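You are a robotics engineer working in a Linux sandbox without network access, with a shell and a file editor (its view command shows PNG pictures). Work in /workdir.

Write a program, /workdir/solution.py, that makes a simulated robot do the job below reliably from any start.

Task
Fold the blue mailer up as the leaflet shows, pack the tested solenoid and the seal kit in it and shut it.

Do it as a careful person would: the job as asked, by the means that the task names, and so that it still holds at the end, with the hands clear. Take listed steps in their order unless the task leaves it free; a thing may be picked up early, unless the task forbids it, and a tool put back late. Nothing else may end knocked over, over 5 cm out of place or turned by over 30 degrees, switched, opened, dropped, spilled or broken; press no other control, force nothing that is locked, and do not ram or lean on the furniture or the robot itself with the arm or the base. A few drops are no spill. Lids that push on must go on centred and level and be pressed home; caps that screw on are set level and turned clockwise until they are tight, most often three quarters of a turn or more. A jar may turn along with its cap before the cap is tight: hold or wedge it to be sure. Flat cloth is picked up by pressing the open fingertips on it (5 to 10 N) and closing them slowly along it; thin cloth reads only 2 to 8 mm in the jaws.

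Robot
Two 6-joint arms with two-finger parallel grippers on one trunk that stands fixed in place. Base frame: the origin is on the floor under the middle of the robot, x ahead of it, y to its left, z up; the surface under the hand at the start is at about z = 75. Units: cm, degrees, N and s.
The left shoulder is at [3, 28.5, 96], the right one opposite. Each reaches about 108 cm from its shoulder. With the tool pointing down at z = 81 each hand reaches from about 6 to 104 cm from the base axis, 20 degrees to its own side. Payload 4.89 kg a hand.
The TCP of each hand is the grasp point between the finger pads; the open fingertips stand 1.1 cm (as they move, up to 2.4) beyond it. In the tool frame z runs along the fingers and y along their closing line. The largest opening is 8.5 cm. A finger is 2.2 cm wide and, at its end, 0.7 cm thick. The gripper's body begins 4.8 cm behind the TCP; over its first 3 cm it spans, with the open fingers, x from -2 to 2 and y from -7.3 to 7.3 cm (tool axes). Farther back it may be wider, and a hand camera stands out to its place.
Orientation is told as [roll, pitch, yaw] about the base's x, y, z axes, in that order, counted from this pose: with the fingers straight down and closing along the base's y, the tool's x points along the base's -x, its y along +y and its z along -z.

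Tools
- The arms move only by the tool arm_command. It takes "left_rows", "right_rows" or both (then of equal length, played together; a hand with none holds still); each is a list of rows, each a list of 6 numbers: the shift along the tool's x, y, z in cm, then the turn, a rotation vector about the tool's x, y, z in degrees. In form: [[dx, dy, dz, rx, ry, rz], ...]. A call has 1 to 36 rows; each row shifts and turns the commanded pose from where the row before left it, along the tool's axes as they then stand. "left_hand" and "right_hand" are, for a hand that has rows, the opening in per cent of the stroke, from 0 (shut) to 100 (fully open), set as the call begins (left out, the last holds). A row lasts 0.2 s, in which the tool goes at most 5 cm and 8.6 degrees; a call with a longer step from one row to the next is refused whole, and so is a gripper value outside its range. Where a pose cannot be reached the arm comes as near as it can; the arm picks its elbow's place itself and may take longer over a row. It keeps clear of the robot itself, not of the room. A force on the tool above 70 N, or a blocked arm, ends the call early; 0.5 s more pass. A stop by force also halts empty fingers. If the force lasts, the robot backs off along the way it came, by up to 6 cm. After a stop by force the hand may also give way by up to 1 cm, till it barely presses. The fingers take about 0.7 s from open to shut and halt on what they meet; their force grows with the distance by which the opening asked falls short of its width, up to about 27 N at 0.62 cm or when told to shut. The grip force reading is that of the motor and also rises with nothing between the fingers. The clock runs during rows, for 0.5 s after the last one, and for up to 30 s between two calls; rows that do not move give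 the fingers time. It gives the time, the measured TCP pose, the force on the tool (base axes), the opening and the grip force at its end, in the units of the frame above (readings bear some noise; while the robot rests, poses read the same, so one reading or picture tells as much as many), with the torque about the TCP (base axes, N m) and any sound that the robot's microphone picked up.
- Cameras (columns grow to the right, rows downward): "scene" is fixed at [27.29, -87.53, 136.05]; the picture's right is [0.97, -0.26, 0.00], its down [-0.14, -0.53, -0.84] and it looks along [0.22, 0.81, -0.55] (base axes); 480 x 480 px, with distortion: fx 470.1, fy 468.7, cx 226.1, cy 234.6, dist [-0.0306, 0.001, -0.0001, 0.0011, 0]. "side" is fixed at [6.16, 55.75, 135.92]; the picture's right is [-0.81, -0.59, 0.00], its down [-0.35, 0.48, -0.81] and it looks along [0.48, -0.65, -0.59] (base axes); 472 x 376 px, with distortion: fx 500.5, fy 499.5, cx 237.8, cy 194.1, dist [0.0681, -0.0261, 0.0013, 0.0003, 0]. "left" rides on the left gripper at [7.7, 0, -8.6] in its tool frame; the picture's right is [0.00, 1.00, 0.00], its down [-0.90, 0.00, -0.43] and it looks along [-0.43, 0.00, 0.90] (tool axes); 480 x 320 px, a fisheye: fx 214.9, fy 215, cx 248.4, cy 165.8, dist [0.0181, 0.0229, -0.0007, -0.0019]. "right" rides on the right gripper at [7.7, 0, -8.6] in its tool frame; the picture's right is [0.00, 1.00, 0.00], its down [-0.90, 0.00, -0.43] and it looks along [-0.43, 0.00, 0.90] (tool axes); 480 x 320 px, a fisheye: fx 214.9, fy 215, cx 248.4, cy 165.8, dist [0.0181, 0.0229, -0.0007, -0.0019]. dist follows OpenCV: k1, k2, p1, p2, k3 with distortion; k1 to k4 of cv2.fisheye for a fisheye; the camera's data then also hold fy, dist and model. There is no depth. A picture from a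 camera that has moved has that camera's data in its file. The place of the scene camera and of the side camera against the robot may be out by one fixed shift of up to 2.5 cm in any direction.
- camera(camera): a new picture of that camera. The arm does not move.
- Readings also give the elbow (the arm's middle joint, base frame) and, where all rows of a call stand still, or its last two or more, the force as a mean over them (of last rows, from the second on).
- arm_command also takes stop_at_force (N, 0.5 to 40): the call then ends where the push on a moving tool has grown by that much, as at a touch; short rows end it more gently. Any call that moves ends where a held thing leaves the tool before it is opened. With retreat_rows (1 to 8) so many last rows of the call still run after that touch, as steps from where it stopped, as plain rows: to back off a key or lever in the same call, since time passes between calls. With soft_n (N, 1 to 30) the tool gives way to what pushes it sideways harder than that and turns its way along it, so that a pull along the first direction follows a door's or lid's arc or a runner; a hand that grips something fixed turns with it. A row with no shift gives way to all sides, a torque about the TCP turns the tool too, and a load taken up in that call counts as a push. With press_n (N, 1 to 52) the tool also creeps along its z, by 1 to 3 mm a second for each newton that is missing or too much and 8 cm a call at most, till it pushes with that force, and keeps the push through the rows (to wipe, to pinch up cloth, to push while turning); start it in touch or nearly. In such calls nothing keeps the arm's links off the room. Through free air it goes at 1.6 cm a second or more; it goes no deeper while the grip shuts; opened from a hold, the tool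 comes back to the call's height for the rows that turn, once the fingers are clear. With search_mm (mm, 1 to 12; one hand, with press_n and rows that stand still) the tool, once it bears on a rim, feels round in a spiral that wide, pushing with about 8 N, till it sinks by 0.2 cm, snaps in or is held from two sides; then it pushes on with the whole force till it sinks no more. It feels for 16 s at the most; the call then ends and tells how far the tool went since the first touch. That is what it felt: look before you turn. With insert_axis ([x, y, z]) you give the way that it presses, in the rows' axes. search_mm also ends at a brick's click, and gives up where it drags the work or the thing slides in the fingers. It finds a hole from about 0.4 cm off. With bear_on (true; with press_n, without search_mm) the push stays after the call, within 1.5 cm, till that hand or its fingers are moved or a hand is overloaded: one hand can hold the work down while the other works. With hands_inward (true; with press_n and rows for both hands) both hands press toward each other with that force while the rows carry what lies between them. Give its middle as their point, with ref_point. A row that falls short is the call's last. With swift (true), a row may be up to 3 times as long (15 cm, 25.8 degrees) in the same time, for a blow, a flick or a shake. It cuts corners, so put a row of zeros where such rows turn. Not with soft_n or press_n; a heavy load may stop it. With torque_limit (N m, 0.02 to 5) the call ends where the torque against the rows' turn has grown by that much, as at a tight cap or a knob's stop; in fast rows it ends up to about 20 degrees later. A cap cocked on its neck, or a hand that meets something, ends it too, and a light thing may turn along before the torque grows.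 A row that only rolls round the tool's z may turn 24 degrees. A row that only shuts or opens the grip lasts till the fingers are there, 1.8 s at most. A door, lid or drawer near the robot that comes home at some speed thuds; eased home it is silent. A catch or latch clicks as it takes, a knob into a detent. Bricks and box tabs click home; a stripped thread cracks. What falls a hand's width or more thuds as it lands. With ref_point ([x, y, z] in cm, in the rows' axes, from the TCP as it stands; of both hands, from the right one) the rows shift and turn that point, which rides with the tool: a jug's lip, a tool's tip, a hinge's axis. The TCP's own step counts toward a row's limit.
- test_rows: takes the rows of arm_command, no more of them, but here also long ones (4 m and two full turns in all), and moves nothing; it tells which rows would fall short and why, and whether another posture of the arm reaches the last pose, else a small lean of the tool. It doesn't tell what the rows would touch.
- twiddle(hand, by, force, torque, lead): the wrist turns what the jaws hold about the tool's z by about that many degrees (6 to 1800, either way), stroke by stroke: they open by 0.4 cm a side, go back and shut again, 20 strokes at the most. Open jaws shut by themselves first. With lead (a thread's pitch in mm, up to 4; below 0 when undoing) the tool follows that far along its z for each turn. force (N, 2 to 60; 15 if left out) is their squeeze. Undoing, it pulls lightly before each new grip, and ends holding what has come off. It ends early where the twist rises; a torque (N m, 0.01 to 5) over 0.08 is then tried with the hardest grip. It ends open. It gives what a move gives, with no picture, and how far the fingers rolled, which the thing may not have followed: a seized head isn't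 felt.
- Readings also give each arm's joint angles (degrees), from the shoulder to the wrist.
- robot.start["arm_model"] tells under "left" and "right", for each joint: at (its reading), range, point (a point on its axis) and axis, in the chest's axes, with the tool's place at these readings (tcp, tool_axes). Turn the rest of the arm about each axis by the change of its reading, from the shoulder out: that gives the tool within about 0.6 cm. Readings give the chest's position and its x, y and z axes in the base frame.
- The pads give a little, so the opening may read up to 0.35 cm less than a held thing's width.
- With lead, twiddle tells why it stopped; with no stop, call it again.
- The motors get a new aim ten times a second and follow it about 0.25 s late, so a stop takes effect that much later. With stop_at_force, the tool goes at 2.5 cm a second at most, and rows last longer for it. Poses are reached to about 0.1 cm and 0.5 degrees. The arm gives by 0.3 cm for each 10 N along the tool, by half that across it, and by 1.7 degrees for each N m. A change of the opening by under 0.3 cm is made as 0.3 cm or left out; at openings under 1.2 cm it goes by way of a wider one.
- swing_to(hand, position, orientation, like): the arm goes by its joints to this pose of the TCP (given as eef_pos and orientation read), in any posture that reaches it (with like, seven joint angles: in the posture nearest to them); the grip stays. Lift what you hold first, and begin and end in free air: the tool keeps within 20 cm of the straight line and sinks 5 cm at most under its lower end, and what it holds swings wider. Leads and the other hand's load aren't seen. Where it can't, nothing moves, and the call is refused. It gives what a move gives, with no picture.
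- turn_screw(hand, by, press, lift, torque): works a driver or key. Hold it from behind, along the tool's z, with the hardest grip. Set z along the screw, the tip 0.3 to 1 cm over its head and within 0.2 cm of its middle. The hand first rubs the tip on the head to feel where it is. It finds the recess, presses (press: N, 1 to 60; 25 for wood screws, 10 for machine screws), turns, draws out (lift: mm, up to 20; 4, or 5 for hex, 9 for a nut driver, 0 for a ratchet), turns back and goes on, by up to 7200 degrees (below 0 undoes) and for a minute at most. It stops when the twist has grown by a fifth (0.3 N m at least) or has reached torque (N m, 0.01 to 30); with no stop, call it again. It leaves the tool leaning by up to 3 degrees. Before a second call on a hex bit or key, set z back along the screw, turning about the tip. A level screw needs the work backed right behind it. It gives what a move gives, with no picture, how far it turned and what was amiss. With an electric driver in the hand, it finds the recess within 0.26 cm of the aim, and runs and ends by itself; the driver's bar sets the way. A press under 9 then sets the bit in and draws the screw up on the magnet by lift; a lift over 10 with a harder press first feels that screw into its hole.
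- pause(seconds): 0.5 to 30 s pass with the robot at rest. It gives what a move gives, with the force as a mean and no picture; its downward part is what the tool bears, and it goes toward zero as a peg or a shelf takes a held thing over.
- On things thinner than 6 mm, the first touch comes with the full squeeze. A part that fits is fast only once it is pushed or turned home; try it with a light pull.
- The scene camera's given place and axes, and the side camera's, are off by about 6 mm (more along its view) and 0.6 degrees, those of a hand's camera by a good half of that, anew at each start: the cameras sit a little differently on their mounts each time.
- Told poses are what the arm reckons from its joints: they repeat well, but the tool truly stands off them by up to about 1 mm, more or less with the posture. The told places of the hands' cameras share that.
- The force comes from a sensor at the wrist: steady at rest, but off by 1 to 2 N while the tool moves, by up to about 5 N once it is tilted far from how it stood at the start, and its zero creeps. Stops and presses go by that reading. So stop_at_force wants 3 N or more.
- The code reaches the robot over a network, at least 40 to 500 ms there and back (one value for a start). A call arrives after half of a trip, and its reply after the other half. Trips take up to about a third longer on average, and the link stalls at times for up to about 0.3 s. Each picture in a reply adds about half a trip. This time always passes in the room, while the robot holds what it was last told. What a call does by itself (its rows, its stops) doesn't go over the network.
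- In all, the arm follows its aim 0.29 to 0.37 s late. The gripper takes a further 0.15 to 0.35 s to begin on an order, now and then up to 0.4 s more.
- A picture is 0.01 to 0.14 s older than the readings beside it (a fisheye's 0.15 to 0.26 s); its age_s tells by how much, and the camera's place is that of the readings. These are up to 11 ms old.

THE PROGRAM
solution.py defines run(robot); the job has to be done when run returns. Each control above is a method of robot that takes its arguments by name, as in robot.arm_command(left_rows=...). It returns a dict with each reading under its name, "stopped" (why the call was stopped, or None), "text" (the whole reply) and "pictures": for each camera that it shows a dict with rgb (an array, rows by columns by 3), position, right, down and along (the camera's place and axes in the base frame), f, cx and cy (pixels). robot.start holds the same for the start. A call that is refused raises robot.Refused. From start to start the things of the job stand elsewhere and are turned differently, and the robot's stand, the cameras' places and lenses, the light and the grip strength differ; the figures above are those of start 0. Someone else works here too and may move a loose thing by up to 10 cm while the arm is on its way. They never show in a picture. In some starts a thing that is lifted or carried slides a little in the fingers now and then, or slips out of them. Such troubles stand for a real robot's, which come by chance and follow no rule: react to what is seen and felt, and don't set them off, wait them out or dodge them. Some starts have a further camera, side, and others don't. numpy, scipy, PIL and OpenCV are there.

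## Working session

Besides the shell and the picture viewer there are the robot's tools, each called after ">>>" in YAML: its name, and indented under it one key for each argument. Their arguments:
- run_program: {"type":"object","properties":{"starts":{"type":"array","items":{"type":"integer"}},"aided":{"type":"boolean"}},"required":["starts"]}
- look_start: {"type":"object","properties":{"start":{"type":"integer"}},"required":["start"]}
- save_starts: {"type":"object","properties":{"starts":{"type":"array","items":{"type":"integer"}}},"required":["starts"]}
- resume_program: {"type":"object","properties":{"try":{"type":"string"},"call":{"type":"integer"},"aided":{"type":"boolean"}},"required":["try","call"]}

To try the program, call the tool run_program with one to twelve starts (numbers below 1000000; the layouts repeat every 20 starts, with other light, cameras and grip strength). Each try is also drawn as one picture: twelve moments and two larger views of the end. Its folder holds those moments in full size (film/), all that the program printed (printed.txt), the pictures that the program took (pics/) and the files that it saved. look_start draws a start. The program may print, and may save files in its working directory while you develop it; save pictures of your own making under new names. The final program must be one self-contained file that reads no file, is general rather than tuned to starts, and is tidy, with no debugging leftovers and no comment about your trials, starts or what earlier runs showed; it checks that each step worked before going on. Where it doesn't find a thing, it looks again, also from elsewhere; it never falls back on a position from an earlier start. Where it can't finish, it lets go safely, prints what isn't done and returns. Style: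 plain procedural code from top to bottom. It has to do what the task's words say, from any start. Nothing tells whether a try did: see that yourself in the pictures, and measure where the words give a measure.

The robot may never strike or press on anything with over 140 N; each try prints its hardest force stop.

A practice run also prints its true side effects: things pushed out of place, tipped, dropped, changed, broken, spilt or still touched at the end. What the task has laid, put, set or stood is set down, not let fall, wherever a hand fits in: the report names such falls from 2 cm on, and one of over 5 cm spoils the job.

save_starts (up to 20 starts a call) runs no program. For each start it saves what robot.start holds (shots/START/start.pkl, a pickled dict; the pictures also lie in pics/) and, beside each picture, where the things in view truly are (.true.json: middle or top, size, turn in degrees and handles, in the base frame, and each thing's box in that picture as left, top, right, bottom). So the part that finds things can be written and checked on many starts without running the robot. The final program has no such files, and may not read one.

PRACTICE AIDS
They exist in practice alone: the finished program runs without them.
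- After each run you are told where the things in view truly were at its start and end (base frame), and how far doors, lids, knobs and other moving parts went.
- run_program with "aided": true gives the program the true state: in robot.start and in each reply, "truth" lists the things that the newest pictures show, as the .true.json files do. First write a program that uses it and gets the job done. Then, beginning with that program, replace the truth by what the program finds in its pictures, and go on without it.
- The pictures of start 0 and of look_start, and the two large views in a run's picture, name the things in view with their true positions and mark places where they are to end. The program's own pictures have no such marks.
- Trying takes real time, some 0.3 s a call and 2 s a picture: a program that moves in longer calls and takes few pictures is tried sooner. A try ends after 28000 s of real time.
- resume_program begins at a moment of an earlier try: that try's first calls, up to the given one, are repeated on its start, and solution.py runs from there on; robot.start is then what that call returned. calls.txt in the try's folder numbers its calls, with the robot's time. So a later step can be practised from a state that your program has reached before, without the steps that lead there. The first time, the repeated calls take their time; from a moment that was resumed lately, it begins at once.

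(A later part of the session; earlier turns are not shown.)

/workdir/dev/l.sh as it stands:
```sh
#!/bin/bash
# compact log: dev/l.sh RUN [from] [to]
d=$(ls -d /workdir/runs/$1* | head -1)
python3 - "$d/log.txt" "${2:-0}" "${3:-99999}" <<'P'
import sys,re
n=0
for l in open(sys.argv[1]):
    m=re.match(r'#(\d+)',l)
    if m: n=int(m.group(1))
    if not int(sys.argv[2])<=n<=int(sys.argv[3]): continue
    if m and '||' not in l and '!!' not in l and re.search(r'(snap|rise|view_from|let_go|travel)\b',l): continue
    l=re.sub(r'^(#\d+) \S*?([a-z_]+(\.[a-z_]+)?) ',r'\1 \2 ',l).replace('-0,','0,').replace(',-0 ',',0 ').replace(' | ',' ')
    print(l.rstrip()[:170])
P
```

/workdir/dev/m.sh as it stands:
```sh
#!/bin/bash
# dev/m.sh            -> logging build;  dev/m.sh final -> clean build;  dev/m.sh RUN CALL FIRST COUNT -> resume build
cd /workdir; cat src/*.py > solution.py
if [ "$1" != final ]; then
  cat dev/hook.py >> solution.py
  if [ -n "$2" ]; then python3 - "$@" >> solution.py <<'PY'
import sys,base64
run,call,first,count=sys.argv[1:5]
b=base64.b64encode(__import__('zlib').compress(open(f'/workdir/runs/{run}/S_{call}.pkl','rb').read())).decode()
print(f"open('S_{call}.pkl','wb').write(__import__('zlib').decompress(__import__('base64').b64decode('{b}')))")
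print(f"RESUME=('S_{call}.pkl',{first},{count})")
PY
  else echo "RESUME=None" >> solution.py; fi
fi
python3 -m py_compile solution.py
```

>>> resume_program:
  try: "063_start115"
  call: 64
  aided: true

```text
start 115: the program ran to its end; ended at 408 s after 108 calls; force stops 0; side effects: none; picture: runs/065_start115/film.png
truly, at the start (base frame, cm): blue mailer middle [63.0, -4.9, 75.1], turned -113.0 degrees; tested solenoid middle [54.5, 20.6, 76.2], turned 121.0 degrees; blue mailer inside top [63.4, -5.1, 75.3], turned -113.0 degrees; seal kit middle [73.2, -34.0, 75.9], turned 95.0 degrees; blue mailer left inner wall middle [70.8, 13.2, 75.1], turned to 0.0 degrees (shut 90.0, open 0.0); blue mailer left front ear middle [59.5, 9.1, 75.1], turned to -0.0 degrees (shut 90.0, open 0.0); blue mailer left wall top middle [69.4, 9.9, 75.1], turned to 0.0 degrees (shut 90.0, open 0.0); blue mailer left outer wall middle [68.0, 6.6, 75.1], turned to -0.0 degrees (shut 90.0, open 0.0); blue mailer right inner wall middle [55.3, -23.1, 75.1], turned to 0.0 degrees (shut 90.0, open 0.0); blue mailer right wall top middle [56.7, -19.8, 75.1], turned to 0.0 degrees (shut 90.0, open 0.0); blue mailer right back ear middle [66.6, -19.0, 75.1], turned to 0.0 degrees (shut 90.0, open 0.0); blue mailer right outer wall middle [58.1, -16.5, 75.1], turned to -0.0 degrees (shut 90.0, open 0.0); blue mailer left back ear middle [75.6, 2.2, 75.1], turned to 0.0 degrees (shut 90.0, open 0.0); blue mailer front wall middle [54.9, -1.5, 75.1], turned to 0.0 degrees (shut 90.0, open 0.0); blue mailer right lid wing middle [75.1, -21.6, 75.1], turned to 0.0 degrees (shut 90.0, open 0.0); blue mailer right front ear middle [50.5, -12.1, 75.1], turned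 to -0.0 degrees (shut 90.0, open 0.0)
truly, at the end (base frame, cm): blue mailer middle [61.1, -7.1, 75.1], turned -91.0 degrees; tested solenoid middle [81.9, 19.8, 76.2], turned 90.0 degrees; blue mailer inside top [61.5, -7.1, 75.3], turned -91.0 degrees; seal kit middle [75.5, -36.4, 75.9], turned 0.0 degrees; blue mailer right lid wing middle [67.3, -17.7, 87.1], turned to 0.1 degrees (shut 90.0, open 0.0); blue mailer left lid wing middle [67.6, 3.5, 87.1], turned to 0.1 degrees (shut 90.0, open 0.0); blue mailer tuck flap middle [67.6, -7.1, 95.5], turned to 5.1 degrees (shut 90.0, open 0.0); blue mailer lid middle [67.4, -7.1, 87.1], turned to 0.8 degrees (shut 90.0, open 0.0); blue mailer right back ear middle [68.4, -18.1, 78.2], turned to -37.5 degrees (shut 90.0, open 0.0); blue mailer left back ear middle [68.6, 3.8, 78.2], turned to -37.5 degrees (shut 90.0, open 0.0); blue mailer left front ear middle [54.3, 4.0, 78.4], turned to -36.2 degrees (shut 90.0, open 0.0); blue mailer right front ear middle [53.9, -17.9, 78.4], turned to -40.0 degrees (shut 90.0, open 0.0); blue mailer left inner wall middle [61.3, 12.7, 75.2], turned to 0.5 degrees (shut 90.0, open 0.0); blue mailer right inner wall middle [60.9, -26.8, 75.2], turned to 0.0 degrees (shut 90.0, open 0.0); blue mailer left wall top middle [61.3, 9.1, 75.2], turned to -0.5 degrees (shut 90.0, open 0.0); blue mailer right wall top middle [60.9, -23.2, 75.2], turned to 0.0 degrees (shut 90.0, open 0.0)
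truly, parts that move: blue mailer left inner wall turns from 90 (shut) to 0 (open) degrees: 0 at the start, 0 to 0.8 on the way, 0.5 at the end; blue mailer left front ear turns from 90 (shut) to 0 (open) degrees: -0 at the start, -67.1 to 0.2 on the way, -36.2 at the end; blue mailer left wall top turns from 90 (shut) to 0 (open) degrees: 0 at the start, -0.7 to 0 on the way, -0.5 at the end; blue mailer left outer wall turns from 90 (shut) to 0 (open) degrees: -0 at the start, -0.1 to 0.1 on the way, 0.1 at the end; blue mailer right inner wall turns from 90 (shut) to 0 (open) degrees: 0 at the start, 0 to 0 on the way, 0 at the end; blue mailer right wall top turns from 90 (shut) to 0 (open) degrees: 0 at the start, 0 to 0.1 on the way, 0 at the end; blue mailer right back ear turns from 90 (shut) to 0 (open) degrees: 0 at the start, -76.7 to 0.4 on the way, -37.5 at the end; blue mailer right outer wall turns from 90 (shut) to 0 (open) degrees: -0 at the start, -0 to 0.1 on the way, 0.1 at the end
The mailer is folded, packed and shut.
```

```bash
cd /workdir; dev/l.sh 065_start115 130 165 | cut -c1-150
```

```text
  @@ mailer [ 61.27  -6.91 -90.21] err [-0.03  0.09 -0.21] mech [-0.05  0.    0.  ] b91 0.968
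#133 hold.travel (l -18.9,2.5,30.6 F-1,1,-0) r 1.0,2.6,6.0 F1,-1,0 || BW=87
#134 hold.approach (l -18.9,2.5,30.6 F-1,0,0) r 1.0,2.6,1.3 F0,-1,0
#135 hold.bear (l -18.9,2.5,30.6 F-1,0,0) r 1.0,2.6,0.6 F0,-1,2 touch
#136 bear.press (l -18.9,2.4,30.6 F-1,0,0) r 1.0,2.6,0.5 F3,-7,32
#137 front_wall.press (l -18.9,2.4,30.6 F-1,1,-0) r 1.0,2.6,0.5 F0,3,32
#138 pry.find_edge l -2.5,-14.1,10.0 F-1,0,0 (r 1.0,2.6,0.5 F0,3,32)
#139 find_edge.approach l -2.5,-14.0,0.7 F0,0,1 (r 1.0,2.6,0.5 F0,2,33)
#140 find_edge.feel l -2.5,-14.0,0.1 F-1,0,1 (r 1.0,2.6,0.5 F0,2,33) touch
#141 pry.find_edge l -2.5,-14.0,0.1 F-1,0,0 (r 1.0,2.6,0.5 F0,3,32)
#142 find_edge.feel l -2.5,-13.2,0.1 F-1,0,0 (r 1.0,2.6,0.5 F0,3,32) touch
#143 front_wall.pry l -2.5,-13.2,0.1 F-2,-7,4 (r 1.0,2.6,0.5 F0,3,32)
#144 front_wall.pry l -2.5,-13.1,0.1 F-2,-17,5 (r 1.0,2.6,0.5 F0,4,31)
#145 pry.press l -2.5,-13.0,1.0 F-3,-16,0 (r 1.0,2.6,0.5 F0,6,31) || FW=8
#146 pry.press l -2.6,-12.7,2.1 F-3,-16,1 (r 1.0,2.7,0.5 F0,7,31) || FW=17
#147 pry.press l -2.6,-12.2,3.3 F-4,-16,5 (r 1.0,2.7,0.5 F0,7,31) || FW=29
#148 pry.press l -2.5,-11.5,4.3 F-5,-15,8 (r 1.0,2.7,0.5 F0,8,31) || FW=40
#149 pry.press l -2.6,-10.6,5.2 F-4,-12,10 (r 1.0,2.7,0.5 F0,8,30) || FW=51
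#150 pry.press l -2.5,-9.4,6.0 F-4,-10,14 (r 1.0,2.7,0.5 F0,8,31) || FW=64
#151 front_wall.pry l -2.5,-10.1,6.0 F-1,0,0 (r 1.0,2.7,0.5 F0,6,31) || FW=30
#153 front_wall l -4.5,-9.2,3.8 F1,-1,-1 (r 1.0,2.6,0.5 F1,6,31) || FW=60
#154 front_wall.overfold l -4.5,-2.1,4.4 F0,-5,3 (r 1.0,2.6,0.5 F0,6,31) || FW=138 LFE=-6 RFE=-6
#155 front_wall.overfold l -4.5,-1.5,3.8 F-2,-7,6 (r 1.0,2.6,0.5 F0,7,31) || FW=145 LFE=-23 RFE=-23
#156 front_wall.overfold l -4.5,-1.3,3.3 F-1,-1,13 (r 1.0,2.6,0.5 F0,7,31) || FW=150 LFE=-39 RFE=-39
#157 front_wall.overfold l -4.5,-1.0,2.5 F1,3,12 (r 1.0,2.6,0.5 F0,6,32) || FW=158 LFE=-67 RFE=-68
#158 front_wall.overfold l -4.5,-1.0,2.3 F1,4,21 (r 1.0,2.5,0.5 F1,6,31) || RFE=-72
#159 front_wall.overfold l -4.5,-1.0,2.3 F1,2,29 (r 1.0,2.5,0.5 F2,6,31)
#160 front_wall.overfold l -4.5,-1.0,2.2 F0,1,35 (r 1.0,2.5,0.5 F1,6,31) || RFE=-75
#161 front_wall.overfold l -4.4,-8.1,4.8 F0,1,1 (r 1.0,2.5,0.5 F1,4,32) || FW=94 LFE=-36 RFE=-40
#162 front_wall l -4.5,-10.6,4.8 F0,1,2 (r 1.0,2.5,0.5 F2,5,32)
```

```bash
cd /workdir; dev/m.sh
```

```text
(no output)
```

>>> run_program:
  starts: [120,121,122,123,124,125,126,127,135,136,137,139]
  aided: true

```text
start 120: the program ran to its end; ended at 1090 s after 412 calls; force stops 0; side effects: none; picture: runs/066_start120/film.png
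truly, at the start (base frame, cm): blue mailer middle [42.8, -8.4, 75.1], turned -82.0 degrees; tested solenoid middle [38.9, 21.1, 76.2], turned 161.0 degrees; blue mailer inside top [43.2, -8.4, 75.3], turned -82.0 degrees; seal kit middle [40.6, -40.0, 75.9], turned -38.0 degrees; blue mailer right inner wall middle [45.7, -27.9, 75.1], turned to 0.0 degrees (shut 90.0, open 0.0); red spool middle [48.5, -55.1, 77.6], turned -90.0 degrees; blue mailer right wall top middle [45.1, -24.4, 75.1], turned to 0.0 degrees (shut 90.0, open 0.0); blue spring middle [41.0, -55.1, 76.7], turned -90.0 degrees; gold spool middle [48.5, -59.7, 77.5], turned -90.0 degrees; blue mailer right outer wall middle [44.6, -20.9, 75.1], turned to -0.0 degrees (shut 90.0, open 0.0); blue mailer left lid wing middle [58.8, 4.6, 75.1], turned to 0.0 degrees (shut 90.0, open 0.0); green spring middle [41.0, -59.7, 76.6], turned -90.0 degrees; blue mailer left back ear middle [49.8, 4.2, 75.1], turned to 0.0 degrees (shut 90.0, open 0.0); blue mailer right back ear middle [53.1, -18.5, 75.1], turned to 0.0 degrees (shut 90.0, open 0.0); blue mailer right front ear middle [35.8, -21.1, 75.1], turned to -0.0 degrees (shut 90.0, open 0.0); black spool middle [48.5, -64.3, 77.4], turned -90.0 degrees
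truly, at the end (base frame, cm): blue mailer middle [50.5, -6.5, 75.1], turned -92.0 degrees; tested solenoid middle [50.7, -2.9, 76.5], turned -91.0 degrees; blue mailer inside top [50.9, -6.5, 75.3], turned -92.0 degrees; seal kit middle [50.6, -8.3, 76.2], turned -2.0 degrees; blue mailer right wall top middle [50.2, -15.5, 81.6], turned to 92.9 degrees (shut 90.0, open 0.0); blue mailer left wall top middle [50.8, 2.5, 81.6], turned to 92.8 degrees (shut 90.0, open 0.0); blue mailer right lid wing middle [50.4, -14.6, 79.0], turned to 90.8 degrees (shut 90.0, open 0.0); blue mailer left lid wing middle [50.9, 1.7, 79.0], turned to 90.7 degrees (shut 90.0, open 0.0); blue mailer right back ear middle [53.3, -15.6, 78.2], turned to 89.5 degrees (shut 90.0, open 0.0); blue mailer right outer wall middle [50.2, -15.8, 78.4], turned to 89.6 degrees (shut 90.0, open 0.0); blue mailer left back ear middle [53.9, 2.4, 78.2], turned to 89.5 degrees (shut 90.0, open 0.0); blue mailer left outer wall middle [50.8, 2.9, 78.4], turned to 89.6 degrees (shut 90.0, open 0.0); blue mailer right inner wall middle [50.2, -15.1, 78.4], turned to 86.4 degrees (shut 90.0, open 0.0); blue mailer left inner wall middle [50.8, 2.2, 78.4], turned to 86.6 degrees (shut 90.0, open 0.0); blue mailer left front ear middle [47.6, 2.6, 78.3], turned to 89.5 degrees (shut 90.0, open 0.0); blue mailer right front ear middle [47.1, -15.4, 78.3], turned to 89.5 degrees (shut 90.0, open 0.0)
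truly, parts that move: blue mailer right inner wall turns from 90 (shut) to 0 (open) degrees: 0 at the start, 0 to 108.4 on the way, 86.4 at the end; blue mailer right wall top turns from 90 (shut) to 0 (open) degrees: 0 at the start, 0 to 98.6 on the way, 92.9 at the end; blue mailer right outer wall turns from 90 (shut) to 0 (open) degrees: -0 at the start, -0 to 90.4 on the way, 89.6 at the end; blue mailer left lid wing turns from 90 (shut) to 0 (open) degrees: 0 at the start, -17.4 to 170.3 on the way, 90.7 at the end; blue mailer left back ear turns from 90 (shut) to 0 (open) degrees: 0 at the start, -78 to 169.6 on the way, 89.5 at the end; blue mailer right back ear turns from 90 (shut) to 0 (open) degrees: 0 at the start, -78 to 167.4 on the way, 89.5 at the end; blue mailer right front ear turns from 90 (shut) to 0 (open) degrees: -0 at the start, -74.5 to 172 on the way, 89.5 at the end; blue mailer left wall top turns from 90 (shut) to 0 (open) degrees: 0 at the start, -0.6 to 99.4 on the way, 92.8 at the end
The mailer is folded, packed and shut.

start 121: the program ran to its end; ended at 1082 s after 434 calls; force stops 0; side effects: none; picture: runs/066_start121/film.png
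truly, at the start (base frame, cm): blue mailer middle [59.9, 8.7, 75.1], turned -64.0 degrees; tested solenoid middle [50.1, 40.1, 76.2], turned 160.0 degrees; blue mailer inside top [60.3, 8.8, 75.3], turned -64.0 degrees; seal kit middle [54.6, -19.8, 75.9], turned 130.0 degrees; blue mailer left inner wall middle [51.2, 26.3, 75.1], turned to 0.0 degrees (shut 90.0, open 0.0); blue mailer right front ear middle [57.2, -5.5, 75.1], turned to -0.0 degrees (shut 90.0, open 0.0); blue mailer right inner wall middle [68.7, -9.0, 75.1], turned to 0.0 degrees (shut 90.0, open 0.0); blue mailer left back ear middle [62.7, 22.9, 75.1], turned to 0.0 degrees (shut 90.0, open 0.0); blue mailer right wall top middle [67.1, -5.8, 75.1], turned to 0.0 degrees (shut 90.0, open 0.0); blue mailer left lid wing middle [71.0, 26.0, 75.1], turned to 0.0 degrees (shut 90.0, open 0.0); blue mailer left wall top middle [52.7, 23.2, 75.1], turned to 0.0 degrees (shut 90.0, open 0.0); blue mailer right outer wall middle [65.5, -2.6, 75.1], turned to -0.0 degrees (shut 90.0, open 0.0); blue mailer left outer wall middle [54.3, 20.0, 75.1], turned to -0.0 degrees (shut 90.0, open 0.0); red spool middle [58.5, -35.1, 77.6], turned -90.0 degrees; blue mailer front wall middle [52.0, 4.7, 75.1], turned to 0.0 degrees (shut 90.0, open 0.0); blue spring middle [51.0, -35.1, 76.7], turned -90.0 degrees
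truly, at the end (base frame, cm): blue mailer middle [50.5, 7.4, 75.1], turned -90.0 degrees; blue mailer inside top [50.9, 7.4, 75.3], turned -90.0 degrees; seal kit middle [50.7, 5.3, 76.2], turned -180.0 degrees; blue mailer right wall top middle [50.5, -1.7, 81.6], turned to 92.7 degrees (shut 90.0, open 0.0); blue mailer left wall top middle [50.5, 16.4, 81.6], turned to 93.1 degrees (shut 90.0, open 0.0); blue mailer right lid wing middle [50.6, -0.8, 79.0], turned to 90.4 degrees (shut 90.0, open 0.0); blue mailer right back ear middle [53.5, -1.7, 78.2], turned to 89.5 degrees (shut 90.0, open 0.0); blue mailer right outer wall middle [50.5, -2.0, 78.4], turned to 89.6 degrees (shut 90.0, open 0.0); blue mailer left lid wing middle [50.6, 15.5, 79.0], turned to 90.6 degrees (shut 90.0, open 0.0); blue mailer left back ear middle [53.6, 16.4, 78.2], turned to 89.5 degrees (shut 90.0, open 0.0); blue mailer right inner wall middle [50.5, -1.3, 78.4], turned to 86.7 degrees (shut 90.0, open 0.0); blue mailer left outer wall middle [50.5, 16.7, 78.4], turned to 89.6 degrees (shut 90.0, open 0.0); blue mailer left inner wall middle [50.5, 16.0, 78.4], turned to 86.2 degrees (shut 90.0, open 0.0); blue mailer right front ear middle [47.3, -1.6, 78.3], turned to 89.5 degrees (shut 90.0, open 0.0); blue mailer left front ear middle [47.3, 16.4, 78.3], turned to 89.5 degrees (shut 90.0, open 0.0); blue mailer lid middle [50.5, 7.4, 81.4], turned to 91.3 degrees (shut 90.0, open 0.0)
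truly, parts that move: blue mailer left inner wall turns from 90 (shut) to 0 (open) degrees: 0 at the start, 0 to 105.6 on the way, 86.2 at the end; blue mailer right front ear turns from 90 (shut) to 0 (open) degrees: -0 at the start, -75.4 to 172 on the way, 89.5 at the end; blue mailer right inner wall turns from 90 (shut) to 0 (open) degrees: 0 at the start, 0 to 109.8 on the way, 86.7 at the end; blue mailer left back ear turns from 90 (shut) to 0 (open) degrees: 0 at the start, -77.3 to 170.3 on the way, 89.5 at the end; blue mailer right wall top turns from 90 (shut) to 0 (open) degrees: 0 at the start, -0.7 to 98.4 on the way, 92.7 at the end; blue mailer left lid wing turns from 90 (shut) to 0 (open) degrees: 0 at the start, -17.5 to 171.2 on the way, 90.6 at the end; blue mailer left wall top turns from 90 (shut) to 0 (open) degrees: 0 at the start, 0 to 99.5 on the way, 93.1 at the end; blue mailer right outer wall turns from 90 (shut) to 0 (open) degrees: -0 at the start, -0.7 to 90.4 on the way, 89.6 at the end
Setback on the way to line up the blank: the solenoid is not between the fingers
The mailer is folded, packed and shut.

start 122: the program ran to its end; ended at 1154 s after 462 calls; force stops 2, the hardest at 70 N; side effects: none; picture: runs/066_start122/film.png
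truly, at the start (base frame, cm): blue mailer middle [42.0, 6.9, 75.1], turned -91.0 degrees; tested solenoid middle [53.3, 23.4, 76.2], turned -97.0 degrees; blue mailer inside top [42.4, 6.9, 75.3], turned -91.0 degrees; seal kit middle [46.3, -26.9, 75.9], turned 48.0 degrees; blue mailer right back ear middle [50.6, -4.8, 75.1], turned to 0.0 degrees (shut 90.0, open 0.0); blue mailer right lid wing middle [59.5, -4.1, 75.1], turned to 0.0 degrees (shut 90.0, open 0.0); blue mailer right inner wall middle [41.6, -12.8, 75.1], turned to 0.0 degrees (shut 90.0, open 0.0); blue mailer right wall top middle [41.7, -9.3, 75.1], turned to 0.0 degrees (shut 90.0, open 0.0); blue mailer right outer wall middle [41.8, -5.7, 75.1], turned to -0.0 degrees (shut 90.0, open 0.0); blue mailer left inner wall middle [42.5, 26.6, 75.1], turned to 0.0 degrees (shut 90.0, open 0.0); blue mailer left back ear middle [51.1, 18.2, 75.1], turned to 0.0 degrees (shut 90.0, open 0.0); blue mailer left wall top middle [42.4, 23.1, 75.1], turned to 0.0 degrees (shut 90.0, open 0.0); blue mailer left lid wing middle [59.9, 17.1, 75.1], turned to 0.0 degrees (shut 90.0, open 0.0); blue mailer back wall middle [51.0, 6.7, 75.1], turned to -0.0 degrees (shut 90.0, open 0.0); blue mailer lid middle [59.7, 6.5, 75.1], turned to -0.0 degrees (shut 90.0, open 0.0); blue mailer left outer wall middle [42.3, 19.5, 75.1], turned to -0.0 degrees (shut 90.0, open 0.0)
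truly, at the end (base frame, cm): blue mailer middle [50.4, 2.5, 75.1], turned -91.0 degrees; tested solenoid middle [50.8, 6.0, 76.5], turned -90.0 degrees; blue mailer inside top [50.8, 2.5, 75.3], turned -91.0 degrees; seal kit middle [50.7, 0.5, 76.2], turned -1.0 degrees; blue mailer left wall top middle [50.5, 11.5, 81.6], turned to 92.8 degrees (shut 90.0, open 0.0); blue mailer right wall top middle [50.3, -6.5, 81.6], turned to 92.4 degrees (shut 90.0, open 0.0); blue mailer left lid wing middle [50.6, 10.7, 79.0], turned to 90.5 degrees (shut 90.0, open 0.0); blue mailer right lid wing middle [50.4, -5.6, 79.0], turned to 91.4 degrees (shut 90.0, open 0.0); blue mailer left back ear middle [53.6, 11.5, 78.2], turned to 89.5 degrees (shut 90.0, open 0.0); blue mailer right back ear middle [53.4, -6.5, 78.2], turned to 89.5 degrees (shut 90.0, open 0.0); blue mailer left outer wall middle [50.5, 11.9, 78.4], turned to 89.6 degrees (shut 90.0, open 0.0); blue mailer right outer wall middle [50.3, -6.8, 78.4], turned to 89.6 degrees (shut 90.0, open 0.0); blue mailer left inner wall middle [50.5, 11.1, 78.4], turned to 86.5 degrees (shut 90.0, open 0.0); blue mailer right inner wall middle [50.3, -6.1, 78.4], turned to 86.9 degrees (shut 90.0, open 0.0); blue mailer left front ear middle [47.4, 11.6, 78.3], turned to 89.5 degrees (shut 90.0, open 0.0); blue mailer right front ear middle [47.1, -6.5, 78.3], turned to 89.5 degrees (shut 90.0, open 0.0)
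truly, parts that move: blue mailer right back ear turns from 90 (shut) to 0 (open) degrees: 0 at the start, -77.9 to 167.6 on the way, 89.5 at the end; blue mailer right lid wing turns from 90 (shut) to 0 (open) degrees: 0 at the start, -17 to 171.9 on the way, 91.4 at the end; blue mailer right inner wall turns from 90 (shut) to 0 (open) degrees: 0 at the start, 0 to 109.7 on the way, 86.9 at the end; blue mailer right wall top turns from 90 (shut) to 0 (open) degrees: 0 at the start, -0.7 to 98.7 on the way, 92.4 at the end; blue mailer right outer wall turns from 90 (shut) to 0 (open) degrees: -0 at the start, -0.3 to 90.4 on the way, 89.6 at the end; blue mailer left inner wall turns from 90 (shut) to 0 (open) degrees: 0 at the start, -0.1 to 109 on the way, 86.5 at the end; blue mailer left back ear turns from 90 (shut) to 0 (open) degrees: 0 at the start, -77.9 to 168.2 on the way, 89.5 at the end; blue mailer left wall top turns from 90 (shut) to 0 (open) degrees: 0 at the start, 0 to 99.5 on the way, 92.8 at the end
Setback on the way to fold the front wall up: stopped in row 5 (right hand): the force on the tool passed its limit at 70 N (the readings are from after the stop); the commanded pose is now the measured one
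Setback on the way to fold the front wall up: stopped in row 3 (right hand): the force on the tool passed its limit at 70 N (the readings are from after the stop); the commanded pose is now the measured one
The mailer is folded, packed and shut.

start 123: the program ran to its end; ended at 1066 s after 419 calls; force stops 0; side effects: none; picture: runs/066_start123/film.png
truly, at the start (base frame, cm): blue mailer middle [65.9, 3.9, 75.1], turned -140.0 degrees; tested solenoid middle [52.8, 23.9, 76.2], turned -43.0 degrees; blue mailer inside top [66.1, 3.6, 75.3], turned -140.0 degrees; seal kit middle [53.2, -21.0, 75.9], turned 94.0 degrees; blue mailer right back ear middle [62.6, -10.2, 75.1], turned to 0.0 degrees (shut 90.0, open 0.0); blue mailer right lid wing middle [68.9, -16.5, 75.1], turned to 0.0 degrees (shut 90.0, open 0.0); blue mailer right wall top middle [53.4, -6.4, 75.1], turned to 0.0 degrees (shut 90.0, open 0.0); blue mailer right inner wall middle [50.7, -8.7, 75.1], turned to 0.0 degrees (shut 90.0, open 0.0); blue mailer right outer wall middle [56.1, -4.1, 75.1], turned to -0.0 degrees (shut 90.0, open 0.0); blue mailer back wall middle [71.5, -3.0, 75.1], turned to -0.0 degrees (shut 90.0, open 0.0); blue mailer lid middle [77.1, -9.7, 75.1], turned to -0.0 degrees (shut 90.0, open 0.0); red spool middle [63.5, -40.1, 77.6], turned -90.0 degrees; blue mailer right front ear middle [51.4, 3.3, 75.1], turned to -0.0 degrees (shut 90.0, open 0.0); blue spring middle [56.0, -40.1, 76.7], turned -90.0 degrees; blue mailer tuck flap middle [82.4, -16.2, 75.1], turned to -0.0 degrees (shut 90.0, open 0.0); blue mailer left front ear middle [69.1, 18.0, 75.1], turned to -0.0 degrees (shut 90.0, open 0.0)
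truly, at the end (base frame, cm): blue mailer middle [53.6, 1.8, 75.1], turned -90.0 degrees; blue mailer inside top [54.0, 1.8, 75.3], turned -90.0 degrees; seal kit middle [54.0, -0.2, 76.2], turned 1.0 degrees; blue mailer right wall top middle [53.6, -7.2, 81.6], turned to 94.0 degrees (shut 90.0, open 0.0); blue mailer left wall top middle [53.6, 10.9, 81.6], turned to 93.0 degrees (shut 90.0, open 0.0); blue mailer right lid wing middle [53.8, -6.3, 79.0], turned to 90.3 degrees (shut 90.0, open 0.0); blue mailer right back ear middle [56.7, -7.2, 78.2], turned to 89.5 degrees (shut 90.0, open 0.0); blue mailer left lid wing middle [53.8, 10.0, 79.0], turned to 91.7 degrees (shut 90.0, open 0.0); blue mailer right outer wall middle [53.6, -7.5, 78.4], turned to 89.6 degrees (shut 90.0, open 0.0); blue mailer left back ear middle [56.7, 10.8, 78.2], turned to 89.5 degrees (shut 90.0, open 0.0); blue mailer left outer wall middle [53.6, 11.2, 78.4], turned to 89.6 degrees (shut 90.0, open 0.0); blue mailer right inner wall middle [53.6, -6.8, 78.4], turned to 85.3 degrees (shut 90.0, open 0.0); blue mailer left inner wall middle [53.6, 10.5, 78.4], turned to 86.4 degrees (shut 90.0, open 0.0); blue mailer right front ear middle [50.5, -7.2, 78.3], turned to 89.5 degrees (shut 90.0, open 0.0); blue mailer left front ear middle [50.5, 10.8, 78.3], turned to 89.6 degrees (shut 90.0, open 0.0); blue mailer lid middle [53.7, 1.8, 81.4], turned to 91.3 degrees (shut 90.0, open 0.0)
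truly, parts that move: blue mailer right back ear turns from 90 (shut) to 0 (open) degrees: 0 at the start, -75.2 to 169.4 on the way, 89.5 at the end; blue mailer right lid wing turns from 90 (shut) to 0 (open) degrees: 0 at the start, -17 to 169.3 on the way, 90.3 at the end; blue mailer right wall top turns from 90 (shut) to 0 (open) degrees: 0 at the start, -0.7 to 98.4 on the way, 94 at the end; blue mailer right inner wall turns from 90 (shut) to 0 (open) degrees: 0 at the start, 0 to 100.9 on the way, 85.3 at the end; blue mailer right outer wall turns from 90 (shut) to 0 (open) degrees: -0 at the start, -0.3 to 90.4 on the way, 89.6 at the end; blue mailer back wall turns from 90 (shut) to 0 (open) degrees: -0 at the start, -0 to 162.7 on the way, 91.1 at the end; blue mailer lid turns from 90 (shut) to 0 (open) degrees: -0 at the start, -1.4 to 91.3 on the way, 91.3 at the end; blue mailer right front ear turns from 90 (shut) to 0 (open) degrees: -0 at the start, -73.9 to 171.6 on the way, 89.5 at the end
The mailer is folded, packed and shut.

start 124: the program ran to its end; ended at 1033 s after 401 calls; force stops 0; side effects: none; picture: runs/066_start124/film.png
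truly, at the start (base frame, cm): blue mailer middle [63.1, 1.3, 75.1], turned -111.0 degrees; tested solenoid middle [51.1, 36.8, 76.2], turned 39.0 degrees; blue mailer inside top [63.5, 1.2, 75.3], turned -111.0 degrees; seal kit middle [74.8, -27.4, 75.9], turned -106.0 degrees; blue mailer right inner wall middle [56.1, -17.1, 75.1], turned to 0.0 degrees (shut 90.0, open 0.0); blue mailer right wall top middle [57.4, -13.8, 75.1], turned to 0.0 degrees (shut 90.0, open 0.0); blue mailer right outer wall middle [58.7, -10.5, 75.1], turned to -0.0 degrees (shut 90.0, open 0.0); blue mailer right front ear middle [50.8, -6.3, 75.1], turned to -0.0 degrees (shut 90.0, open 0.0); blue mailer right back ear middle [67.2, -12.5, 75.1], turned to 0.0 degrees (shut 90.0, open 0.0); blue mailer left front ear middle [59.0, 15.2, 75.1], turned to -0.0 degrees (shut 90.0, open 0.0); blue spring middle [56.0, -40.1, 76.7], turned -90.0 degrees; red spool middle [63.5, -40.1, 77.6], turned -90.0 degrees; blue mailer front wall middle [54.8, 4.5, 75.1], turned to 0.0 degrees (shut 90.0, open 0.0); blue mailer left outer wall middle [67.6, 13.1, 75.1], turned to -0.0 degrees (shut 90.0, open 0.0); blue mailer left wall top middle [68.8, 16.5, 75.1], turned to 0.0 degrees (shut 90.0, open 0.0); blue mailer left inner wall middle [70.1, 19.8, 75.1], turned to 0.0 degrees (shut 90.0, open 0.0)
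truly, at the end (base frame, cm): blue mailer middle [54.1, 2.4, 75.1], turned -91.0 degrees; tested solenoid middle [54.3, 5.9, 76.5], turned 89.0 degrees; blue mailer inside top [54.5, 2.4, 75.3], turned -91.0 degrees; seal kit middle [54.3, 0.3, 76.2], turned 179.0 degrees; blue mailer right wall top middle [54.0, -6.6, 81.6], turned to 92.7 degrees (shut 90.0, open 0.0); blue mailer left wall top middle [54.3, 11.4, 81.6], turned to 92.9 degrees (shut 90.0, open 0.0); blue mailer right lid wing middle [54.1, -5.8, 79.0], turned to 91.2 degrees (shut 90.0, open 0.0); blue mailer left lid wing middle [54.4, 10.5, 79.0], turned to 91.7 degrees (shut 90.0, open 0.0); blue mailer right back ear middle [57.1, -6.7, 78.2], turned to 89.5 degrees (shut 90.0, open 0.0); blue mailer right outer wall middle [54.0, -7.0, 78.4], turned to 89.6 degrees (shut 90.0, open 0.0); blue mailer left back ear middle [57.3, 11.3, 78.2], turned to 89.5 degrees (shut 90.0, open 0.0); blue mailer left outer wall middle [54.3, 11.7, 78.4], turned to 89.6 degrees (shut 90.0, open 0.0); blue mailer right inner wall middle [54.0, -6.3, 78.4], turned to 86.6 degrees (shut 90.0, open 0.0); blue mailer left inner wall middle [54.2, 11.0, 78.4], turned to 86.5 degrees (shut 90.0, open 0.0); blue mailer right front ear middle [50.8, -6.6, 78.3], turned to 89.5 degrees (shut 90.0, open 0.0); blue mailer left front ear middle [51.1, 11.4, 78.3], turned to 89.6 degrees (shut 90.0, open 0.0)
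truly, parts that move: blue mailer right inner wall turns from 90 (shut) to 0 (open) degrees: 0 at the start, 0 to 110 on the way, 86.6 at the end; blue mailer right wall top turns from 90 (shut) to 0 (open) degrees: 0 at the start, -0.7 to 98.4 on the way, 92.7 at the end; blue mailer right outer wall turns from 90 (shut) to 0 (open) degrees: -0 at the start, -0.5 to 90.4 on the way, 89.6 at the end; blue mailer right front ear turns from 90 (shut) to 0 (open) degrees: -0 at the start, -75.6 to 170.3 on the way, 89.5 at the end; blue mailer right back ear turns from 90 (shut) to 0 (open) degrees: 0 at the start, -76.9 to 169.2 on the way, 89.5 at the end; blue mailer left front ear turns from 90 (shut) to 0 (open) degrees: -0 at the start, -68.5 to 171.3 on the way, 89.6 at the end; blue mailer front wall turns from 90 (shut) to 0 (open) degrees: 0 at the start, 0 to 160.4 on the way, 89.3 at the end; blue mailer left outer wall turns from 90 (shut) to 0 (open) degrees: -0 at the start, -0 to 90.4 on the way, 89.6 at the end
The mailer is folded, packed and shut.

start 125: the program ran to its end; ended at 1002 s after 401 calls; force stops 0; side effects: none; picture: runs/066_start125/film.png
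truly, at the start (base frame, cm): blue mailer middle [55.3, 3.8, 75.1], turned -128.0 degrees; tested solenoid middle [60.0, 29.4, 76.2], turned -53.0 degrees; blue mailer inside top [55.6, 3.6, 75.3], turned -128.0 degrees; seal kit middle [60.3, -28.2, 75.9], turned -178.0 degrees; blue mailer right lid wing middle [62.7, -15.4, 75.1], turned to 0.0 degrees (shut 90.0, open 0.0); blue mailer left front ear middle [55.5, 18.3, 75.1], turned to -0.0 degrees (shut 90.0, open 0.0); blue mailer right back ear middle [55.2, -10.6, 75.1], turned to 0.0 degrees (shut 90.0, open 0.0); blue mailer tuck flap middle [75.8, -12.2, 75.1], turned to -0.0 degrees (shut 90.0, open 0.0); blue mailer lid middle [69.2, -7.0, 75.1], turned to -0.0 degrees (shut 90.0, open 0.0); blue mailer front wall middle [48.3, 9.3, 75.1], turned to 0.0 degrees (shut 90.0, open 0.0); blue mailer left outer wall middle [63.1, 13.8, 75.1], turned to -0.0 degrees (shut 90.0, open 0.0); blue mailer back wall middle [62.3, -1.7, 75.1], turned to -0.0 degrees (shut 90.0, open 0.0); blue mailer left wall top middle [65.3, 16.6, 75.1], turned to 0.0 degrees (shut 90.0, open 0.0); blue mailer left inner wall middle [67.4, 19.4, 75.1], turned to 0.0 degrees (shut 90.0, open 0.0); red spool middle [58.5, -45.1, 77.6], turned -90.0 degrees; blue mailer right outer wall middle [47.6, -6.1, 75.1], turned to -0.0 degrees (shut 90.0, open 0.0)
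truly, at the end (base frame, cm): blue mailer middle [50.5, -3.0, 75.1], turned -91.0 degrees; tested solenoid middle [50.4, 0.4, 76.5], turned -91.0 degrees; blue mailer inside top [50.9, -3.0, 75.3], turned -91.0 degrees; seal kit middle [50.8, -5.2, 76.2], turned 179.0 degrees; blue mailer left wall top middle [50.6, 6.0, 81.6], turned to 93.1 degrees (shut 90.0, open 0.0); blue mailer right wall top middle [50.4, -12.0, 81.6], turned to 92.8 degrees (shut 90.0, open 0.0); blue mailer left lid wing middle [50.7, 5.2, 79.0], turned to 89.3 degrees (shut 90.0, open 0.0); blue mailer right lid wing middle [50.5, -11.2, 79.0], turned to 91.4 degrees (shut 90.0, open 0.0); blue mailer left back ear middle [53.7, 6.0, 78.2], turned to 89.5 degrees (shut 90.0, open 0.0); blue mailer right back ear middle [53.5, -12.1, 78.2], turned to 89.5 degrees (shut 90.0, open 0.0); blue mailer left outer wall middle [50.6, 6.3, 78.4], turned to 89.6 degrees (shut 90.0, open 0.0); blue mailer right outer wall middle [50.4, -12.4, 78.4], turned to 89.6 degrees (shut 90.0, open 0.0); blue mailer left inner wall middle [50.6, 5.6, 78.4], turned to 86.3 degrees (shut 90.0, open 0.0); blue mailer right inner wall middle [50.4, -11.7, 78.4], turned to 86.5 degrees (shut 90.0, open 0.0); blue mailer left front ear middle [47.4, 6.0, 78.3], turned to 89.5 degrees (shut 90.0, open 0.0); blue mailer right front ear middle [47.2, -12.0, 78.3], turned to 89.5 degrees (shut 90.0, open 0.0)
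truly, parts that move: blue mailer right lid wing turns from 90 (shut) to 0 (open) degrees: 0 at the start, -17.6 to 171.8 on the way, 91.4 at the end; blue mailer left front ear turns from 90 (shut) to 0 (open) degrees: -0 at the start, -68.2 to 170.3 on the way, 89.5 at the end; blue mailer right back ear turns from 90 (shut) to 0 (open) degrees: 0 at the start, -77.8 to 169.2 on the way, 89.5 at the end; blue mailer tuck flap turns from 90 (shut) to 0 (open) degrees: -0 at the start, -15.8 to 118.8 on the way, 88.3 at the end; blue mailer lid turns from 90 (shut) to 0 (open) degrees: -0 at the start, -1.5 to 91.3 on the way, 91.3 at the end; blue mailer front wall turns from 90 (shut) to 0 (open) degrees: 0 at the start, 0 to 160 on the way, 89.3 at the end; blue mailer left outer wall turns from 90 (shut) to 0 (open) degrees: -0 at the start, -0.6 to 90.4 on the way, 89.6 at the end; blue mailer back wall turns from 90 (shut) to 0 (open) degrees: -0 at the start, -0 to 163 on the way, 91.1 at the end
The mailer is folded, packed and shut.

start 126: the program ran to its end; ended at 1042 s after 414 calls; force stops 0; side effects: none; picture: runs/066_start126/film.png
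truly, at the start (base frame, cm): blue mailer middle [56.8, 2.4, 75.1], turned 23.0 degrees; tested solenoid middle [47.4, 38.1, 76.2], turned -131.0 degrees; blue mailer inside top [56.6, 2.7, 75.3], turned 23.0 degrees; seal kit middle [73.4, -15.5, 75.9], turned 167.0 degrees; blue mailer right lid wing middle [59.7, 22.8, 75.1], turned to 0.0 degrees (shut 90.0, open 0.0); blue mailer left front ear middle [49.6, -10.2, 75.1], turned to -0.0 degrees (shut 90.0, open 0.0); blue mailer right back ear middle [64.0, 14.9, 75.1], turned to 0.0 degrees (shut 90.0, open 0.0); red spool middle [53.5, -40.1, 77.6], turned -90.0 degrees; blue spring middle [46.0, -40.1, 76.7], turned -90.0 degrees; blue mailer front wall middle [60.2, -5.8, 75.1], turned to 0.0 degrees (shut 90.0, open 0.0); blue mailer right inner wall middle [75.0, 10.0, 75.1], turned to 0.0 degrees (shut 90.0, open 0.0); blue mailer tuck flap middle [46.7, 26.4, 75.1], turned to -0.0 degrees (shut 90.0, open 0.0); gold spool middle [53.5, -44.7, 77.5], turned -90.0 degrees; blue mailer left outer wall middle [45.2, -2.5, 75.1], turned to -0.0 degrees (shut 90.0, open 0.0); blue mailer lid middle [49.9, 18.6, 75.1], turned to -0.0 degrees (shut 90.0, open 0.0); blue mailer left wall top middle [41.9, -3.9, 75.1], turned to -0.0 degrees (shut 90.0, open 0.0)
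truly, at the end (base frame, cm): blue mailer middle [50.4, 1.8, 75.1], turned -89.0 degrees; tested solenoid middle [50.4, 5.2, 76.5], turned -89.0 degrees; blue mailer inside top [50.8, 1.9, 75.3], turned -89.0 degrees; seal kit middle [50.8, -0.5, 76.2], turned -178.0 degrees; blue mailer left wall top middle [50.1, 10.9, 81.6], turned to 92.9 degrees (shut 90.0, open 0.0); blue mailer right wall top middle [50.6, -7.2, 81.6], turned to 92.9 degrees (shut 90.0, open 0.0); blue mailer left lid wing middle [50.3, 10.0, 79.0], turned to 91.9 degrees (shut 90.0, open 0.0); blue mailer left back ear middle [53.2, 10.9, 78.2], turned to 89.5 degrees (shut 90.0, open 0.0); blue mailer right lid wing middle [50.7, -6.3, 79.0], turned to 90.3 degrees (shut 90.0, open 0.0); blue mailer left outer wall middle [50.1, 11.2, 78.4], turned to 89.6 degrees (shut 90.0, open 0.0); blue mailer right back ear middle [53.7, -7.1, 78.2], turned to 89.5 degrees (shut 90.0, open 0.0); blue mailer right outer wall middle [50.6, -7.5, 78.4], turned to 89.6 degrees (shut 90.0, open 0.0); blue mailer left inner wall middle [50.2, 10.5, 78.4], turned to 86.5 degrees (shut 90.0, open 0.0); blue mailer right inner wall middle [50.6, -6.8, 78.4], turned to 86.5 degrees (shut 90.0, open 0.0); blue mailer right front ear middle [47.4, -7.2, 78.3], turned to 89.5 degrees (shut 90.0, open 0.0); blue mailer left front ear middle [47.0, 10.8, 78.3], turned to 89.5 degrees (shut 90.0, open 0.0)
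truly, parts that move: blue mailer right lid wing turns from 90 (shut) to 0 (open) degrees: 0 at the start, -17.8 to 169.8 on the way, 90.3 at the end; blue mailer left front ear turns from 90 (shut) to 0 (open) degrees: -0 at the start, -69.3 to 170.8 on the way, 89.5 at the end; blue mailer right back ear turns from 90 (shut) to 0 (open) degrees: 0 at the start, -77.7 to 168 on the way, 89.5 at the end; blue mailer front wall turns from 90 (shut) to 0 (open) degrees: 0 at the start, 0 to 160.7 on the way, 89.3 at the end; blue mailer right inner wall turns from 90 (shut) to 0 (open) degrees: 0 at the start, 0 to 109.9 on the way, 86.5 at the end; blue mailer tuck flap turns from 90 (shut) to 0 (open) degrees: -0 at the start, -15.9 to 118.5 on the way, 88.3 at the end; blue mailer left outer wall turns from 90 (shut) to 0 (open) degrees: -0 at the start, -0.1 to 90.4 on the way, 89.6 at the end; blue mailer lid turns from 90 (shut) to 0 (open) degrees: -0 at the start, -1.4 to 91.3 on the way, 91.3 at the end
The mailer is folded, packed and shut.

start 127: the program ran to its end; ended at 994 s after 396 calls; force stops 0; side effects: none; picture: runs/066_start127/film.png
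truly, at the start (base frame, cm): blue mailer middle [44.4, -5.0, 75.1], turned -93.0 degrees; tested solenoid middle [46.7, 24.2, 76.2], turned -30.0 degrees; blue mailer inside top [44.8, -5.0, 75.3], turned -93.0 degrees; seal kit middle [63.7, -37.6, 75.9], turned -158.0 degrees; red spool middle [48.5, -50.1, 77.6], turned -90.0 degrees; blue mailer right inner wall middle [43.6, -24.7, 75.1], turned to 0.0 degrees (shut 90.0, open 0.0); blue mailer left back ear middle [53.7, 6.1, 75.1], turned to 0.0 degrees (shut 90.0, open 0.0); blue mailer right back ear middle [52.7, -16.9, 75.1], turned to 0.0 degrees (shut 90.0, open 0.0); blue mailer left inner wall middle [45.3, 14.7, 75.1], turned to 0.0 degrees (shut 90.0, open 0.0); blue mailer left wall top middle [45.1, 11.2, 75.1], turned to 0.0 degrees (shut 90.0, open 0.0); blue mailer right wall top middle [43.7, -21.2, 75.1], turned to 0.0 degrees (shut 90.0, open 0.0); blue mailer right lid wing middle [61.6, -16.4, 75.1], turned to 0.0 degrees (shut 90.0, open 0.0); blue mailer left outer wall middle [45.0, 7.6, 75.1], turned to -0.0 degrees (shut 90.0, open 0.0); blue mailer left lid wing middle [62.5, 4.8, 75.1], turned to 0.0 degrees (shut 90.0, open 0.0); blue mailer right outer wall middle [43.9, -17.6, 75.1], turned to -0.0 degrees (shut 90.0, open 0.0); gold spool middle [48.5, -54.7, 77.5], turned -90.0 degrees
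truly, at the end (base frame, cm): blue mailer middle [50.1, -7.1, 75.1], turned -91.0 degrees; tested solenoid middle [50.0, -3.7, 76.5], turned -90.0 degrees; blue mailer inside top [50.5, -7.1, 75.3], turned -91.0 degrees; seal kit middle [50.2, -9.1, 76.2], turned 179.0 degrees; blue mailer right wall top middle [50.0, -16.1, 81.6], turned to 93.7 degrees (shut 90.0, open 0.0); blue mailer left wall top middle [50.2, 1.9, 81.6], turned to 92.8 degrees (shut 90.0, open 0.0); blue mailer right lid wing middle [50.1, -15.3, 79.0], turned to 89.7 degrees (shut 90.0, open 0.0); blue mailer right back ear middle [53.1, -16.2, 78.2], turned to 89.5 degrees (shut 90.0, open 0.0); blue mailer left lid wing middle [50.4, 1.0, 79.0], turned to 91.7 degrees (shut 90.0, open 0.0); blue mailer right outer wall middle [50.0, -16.5, 78.4], turned to 89.6 degrees (shut 90.0, open 0.0); blue mailer left back ear middle [53.3, 1.9, 78.2], turned to 89.5 degrees (shut 90.0, open 0.0); blue mailer left outer wall middle [50.3, 2.2, 78.4], turned to 89.6 degrees (shut 90.0, open 0.0); blue mailer right inner wall middle [50.0, -15.8, 78.4], turned to 85.7 degrees (shut 90.0, open 0.0); blue mailer left inner wall middle [50.2, 1.5, 78.4], turned to 86.5 degrees (shut 90.0, open 0.0); blue mailer right front ear middle [46.8, -16.1, 78.3], turned to 89.5 degrees (shut 90.0, open 0.0); blue mailer left front ear middle [47.1, 1.9, 78.3], turned to 89.5 degrees (shut 90.0, open 0.0)
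truly, parts that move: blue mailer right inner wall turns from 90 (shut) to 0 (open) degrees: 0 at the start, 0 to 105 on the way, 85.7 at the end; blue mailer left back ear turns from 90 (shut) to 0 (open) degrees: 0 at the start, -77.8 to 168.8 on the way, 89.5 at the end; blue mailer right back ear turns from 90 (shut) to 0 (open) degrees: 0 at the start, -77.8 to 168.3 on the way, 89.5 at the end; blue mailer left inner wall turns from 90 (shut) to 0 (open) degrees: 0 at the start, 0 to 99.2 on the way, 86.5 at the end; blue mailer left wall top turns from 90 (shut) to 0 (open) degrees: 0 at the start, -0.7 to 99.5 on the way, 92.8 at the end; blue mailer right wall top turns from 90 (shut) to 0 (open) degrees: 0 at the start, 0 to 98.3 on the way, 93.7 at the end; blue mailer right lid wing turns from 90 (shut) to 0 (open) degrees: 0 at the start, -17.5 to 168.9 on the way, 89.7 at the end; blue mailer left outer wall turns from 90 (shut) to 0 (open) degrees: -0 at the start, -0.9 to 90.4 on the way, 89.6 at the end
The mailer is folded, packed and shut.

start 135: the program ran to its end; ended at 1138 s after 416 calls; force stops 0; side effects: none; picture: runs/066_start135/film.png
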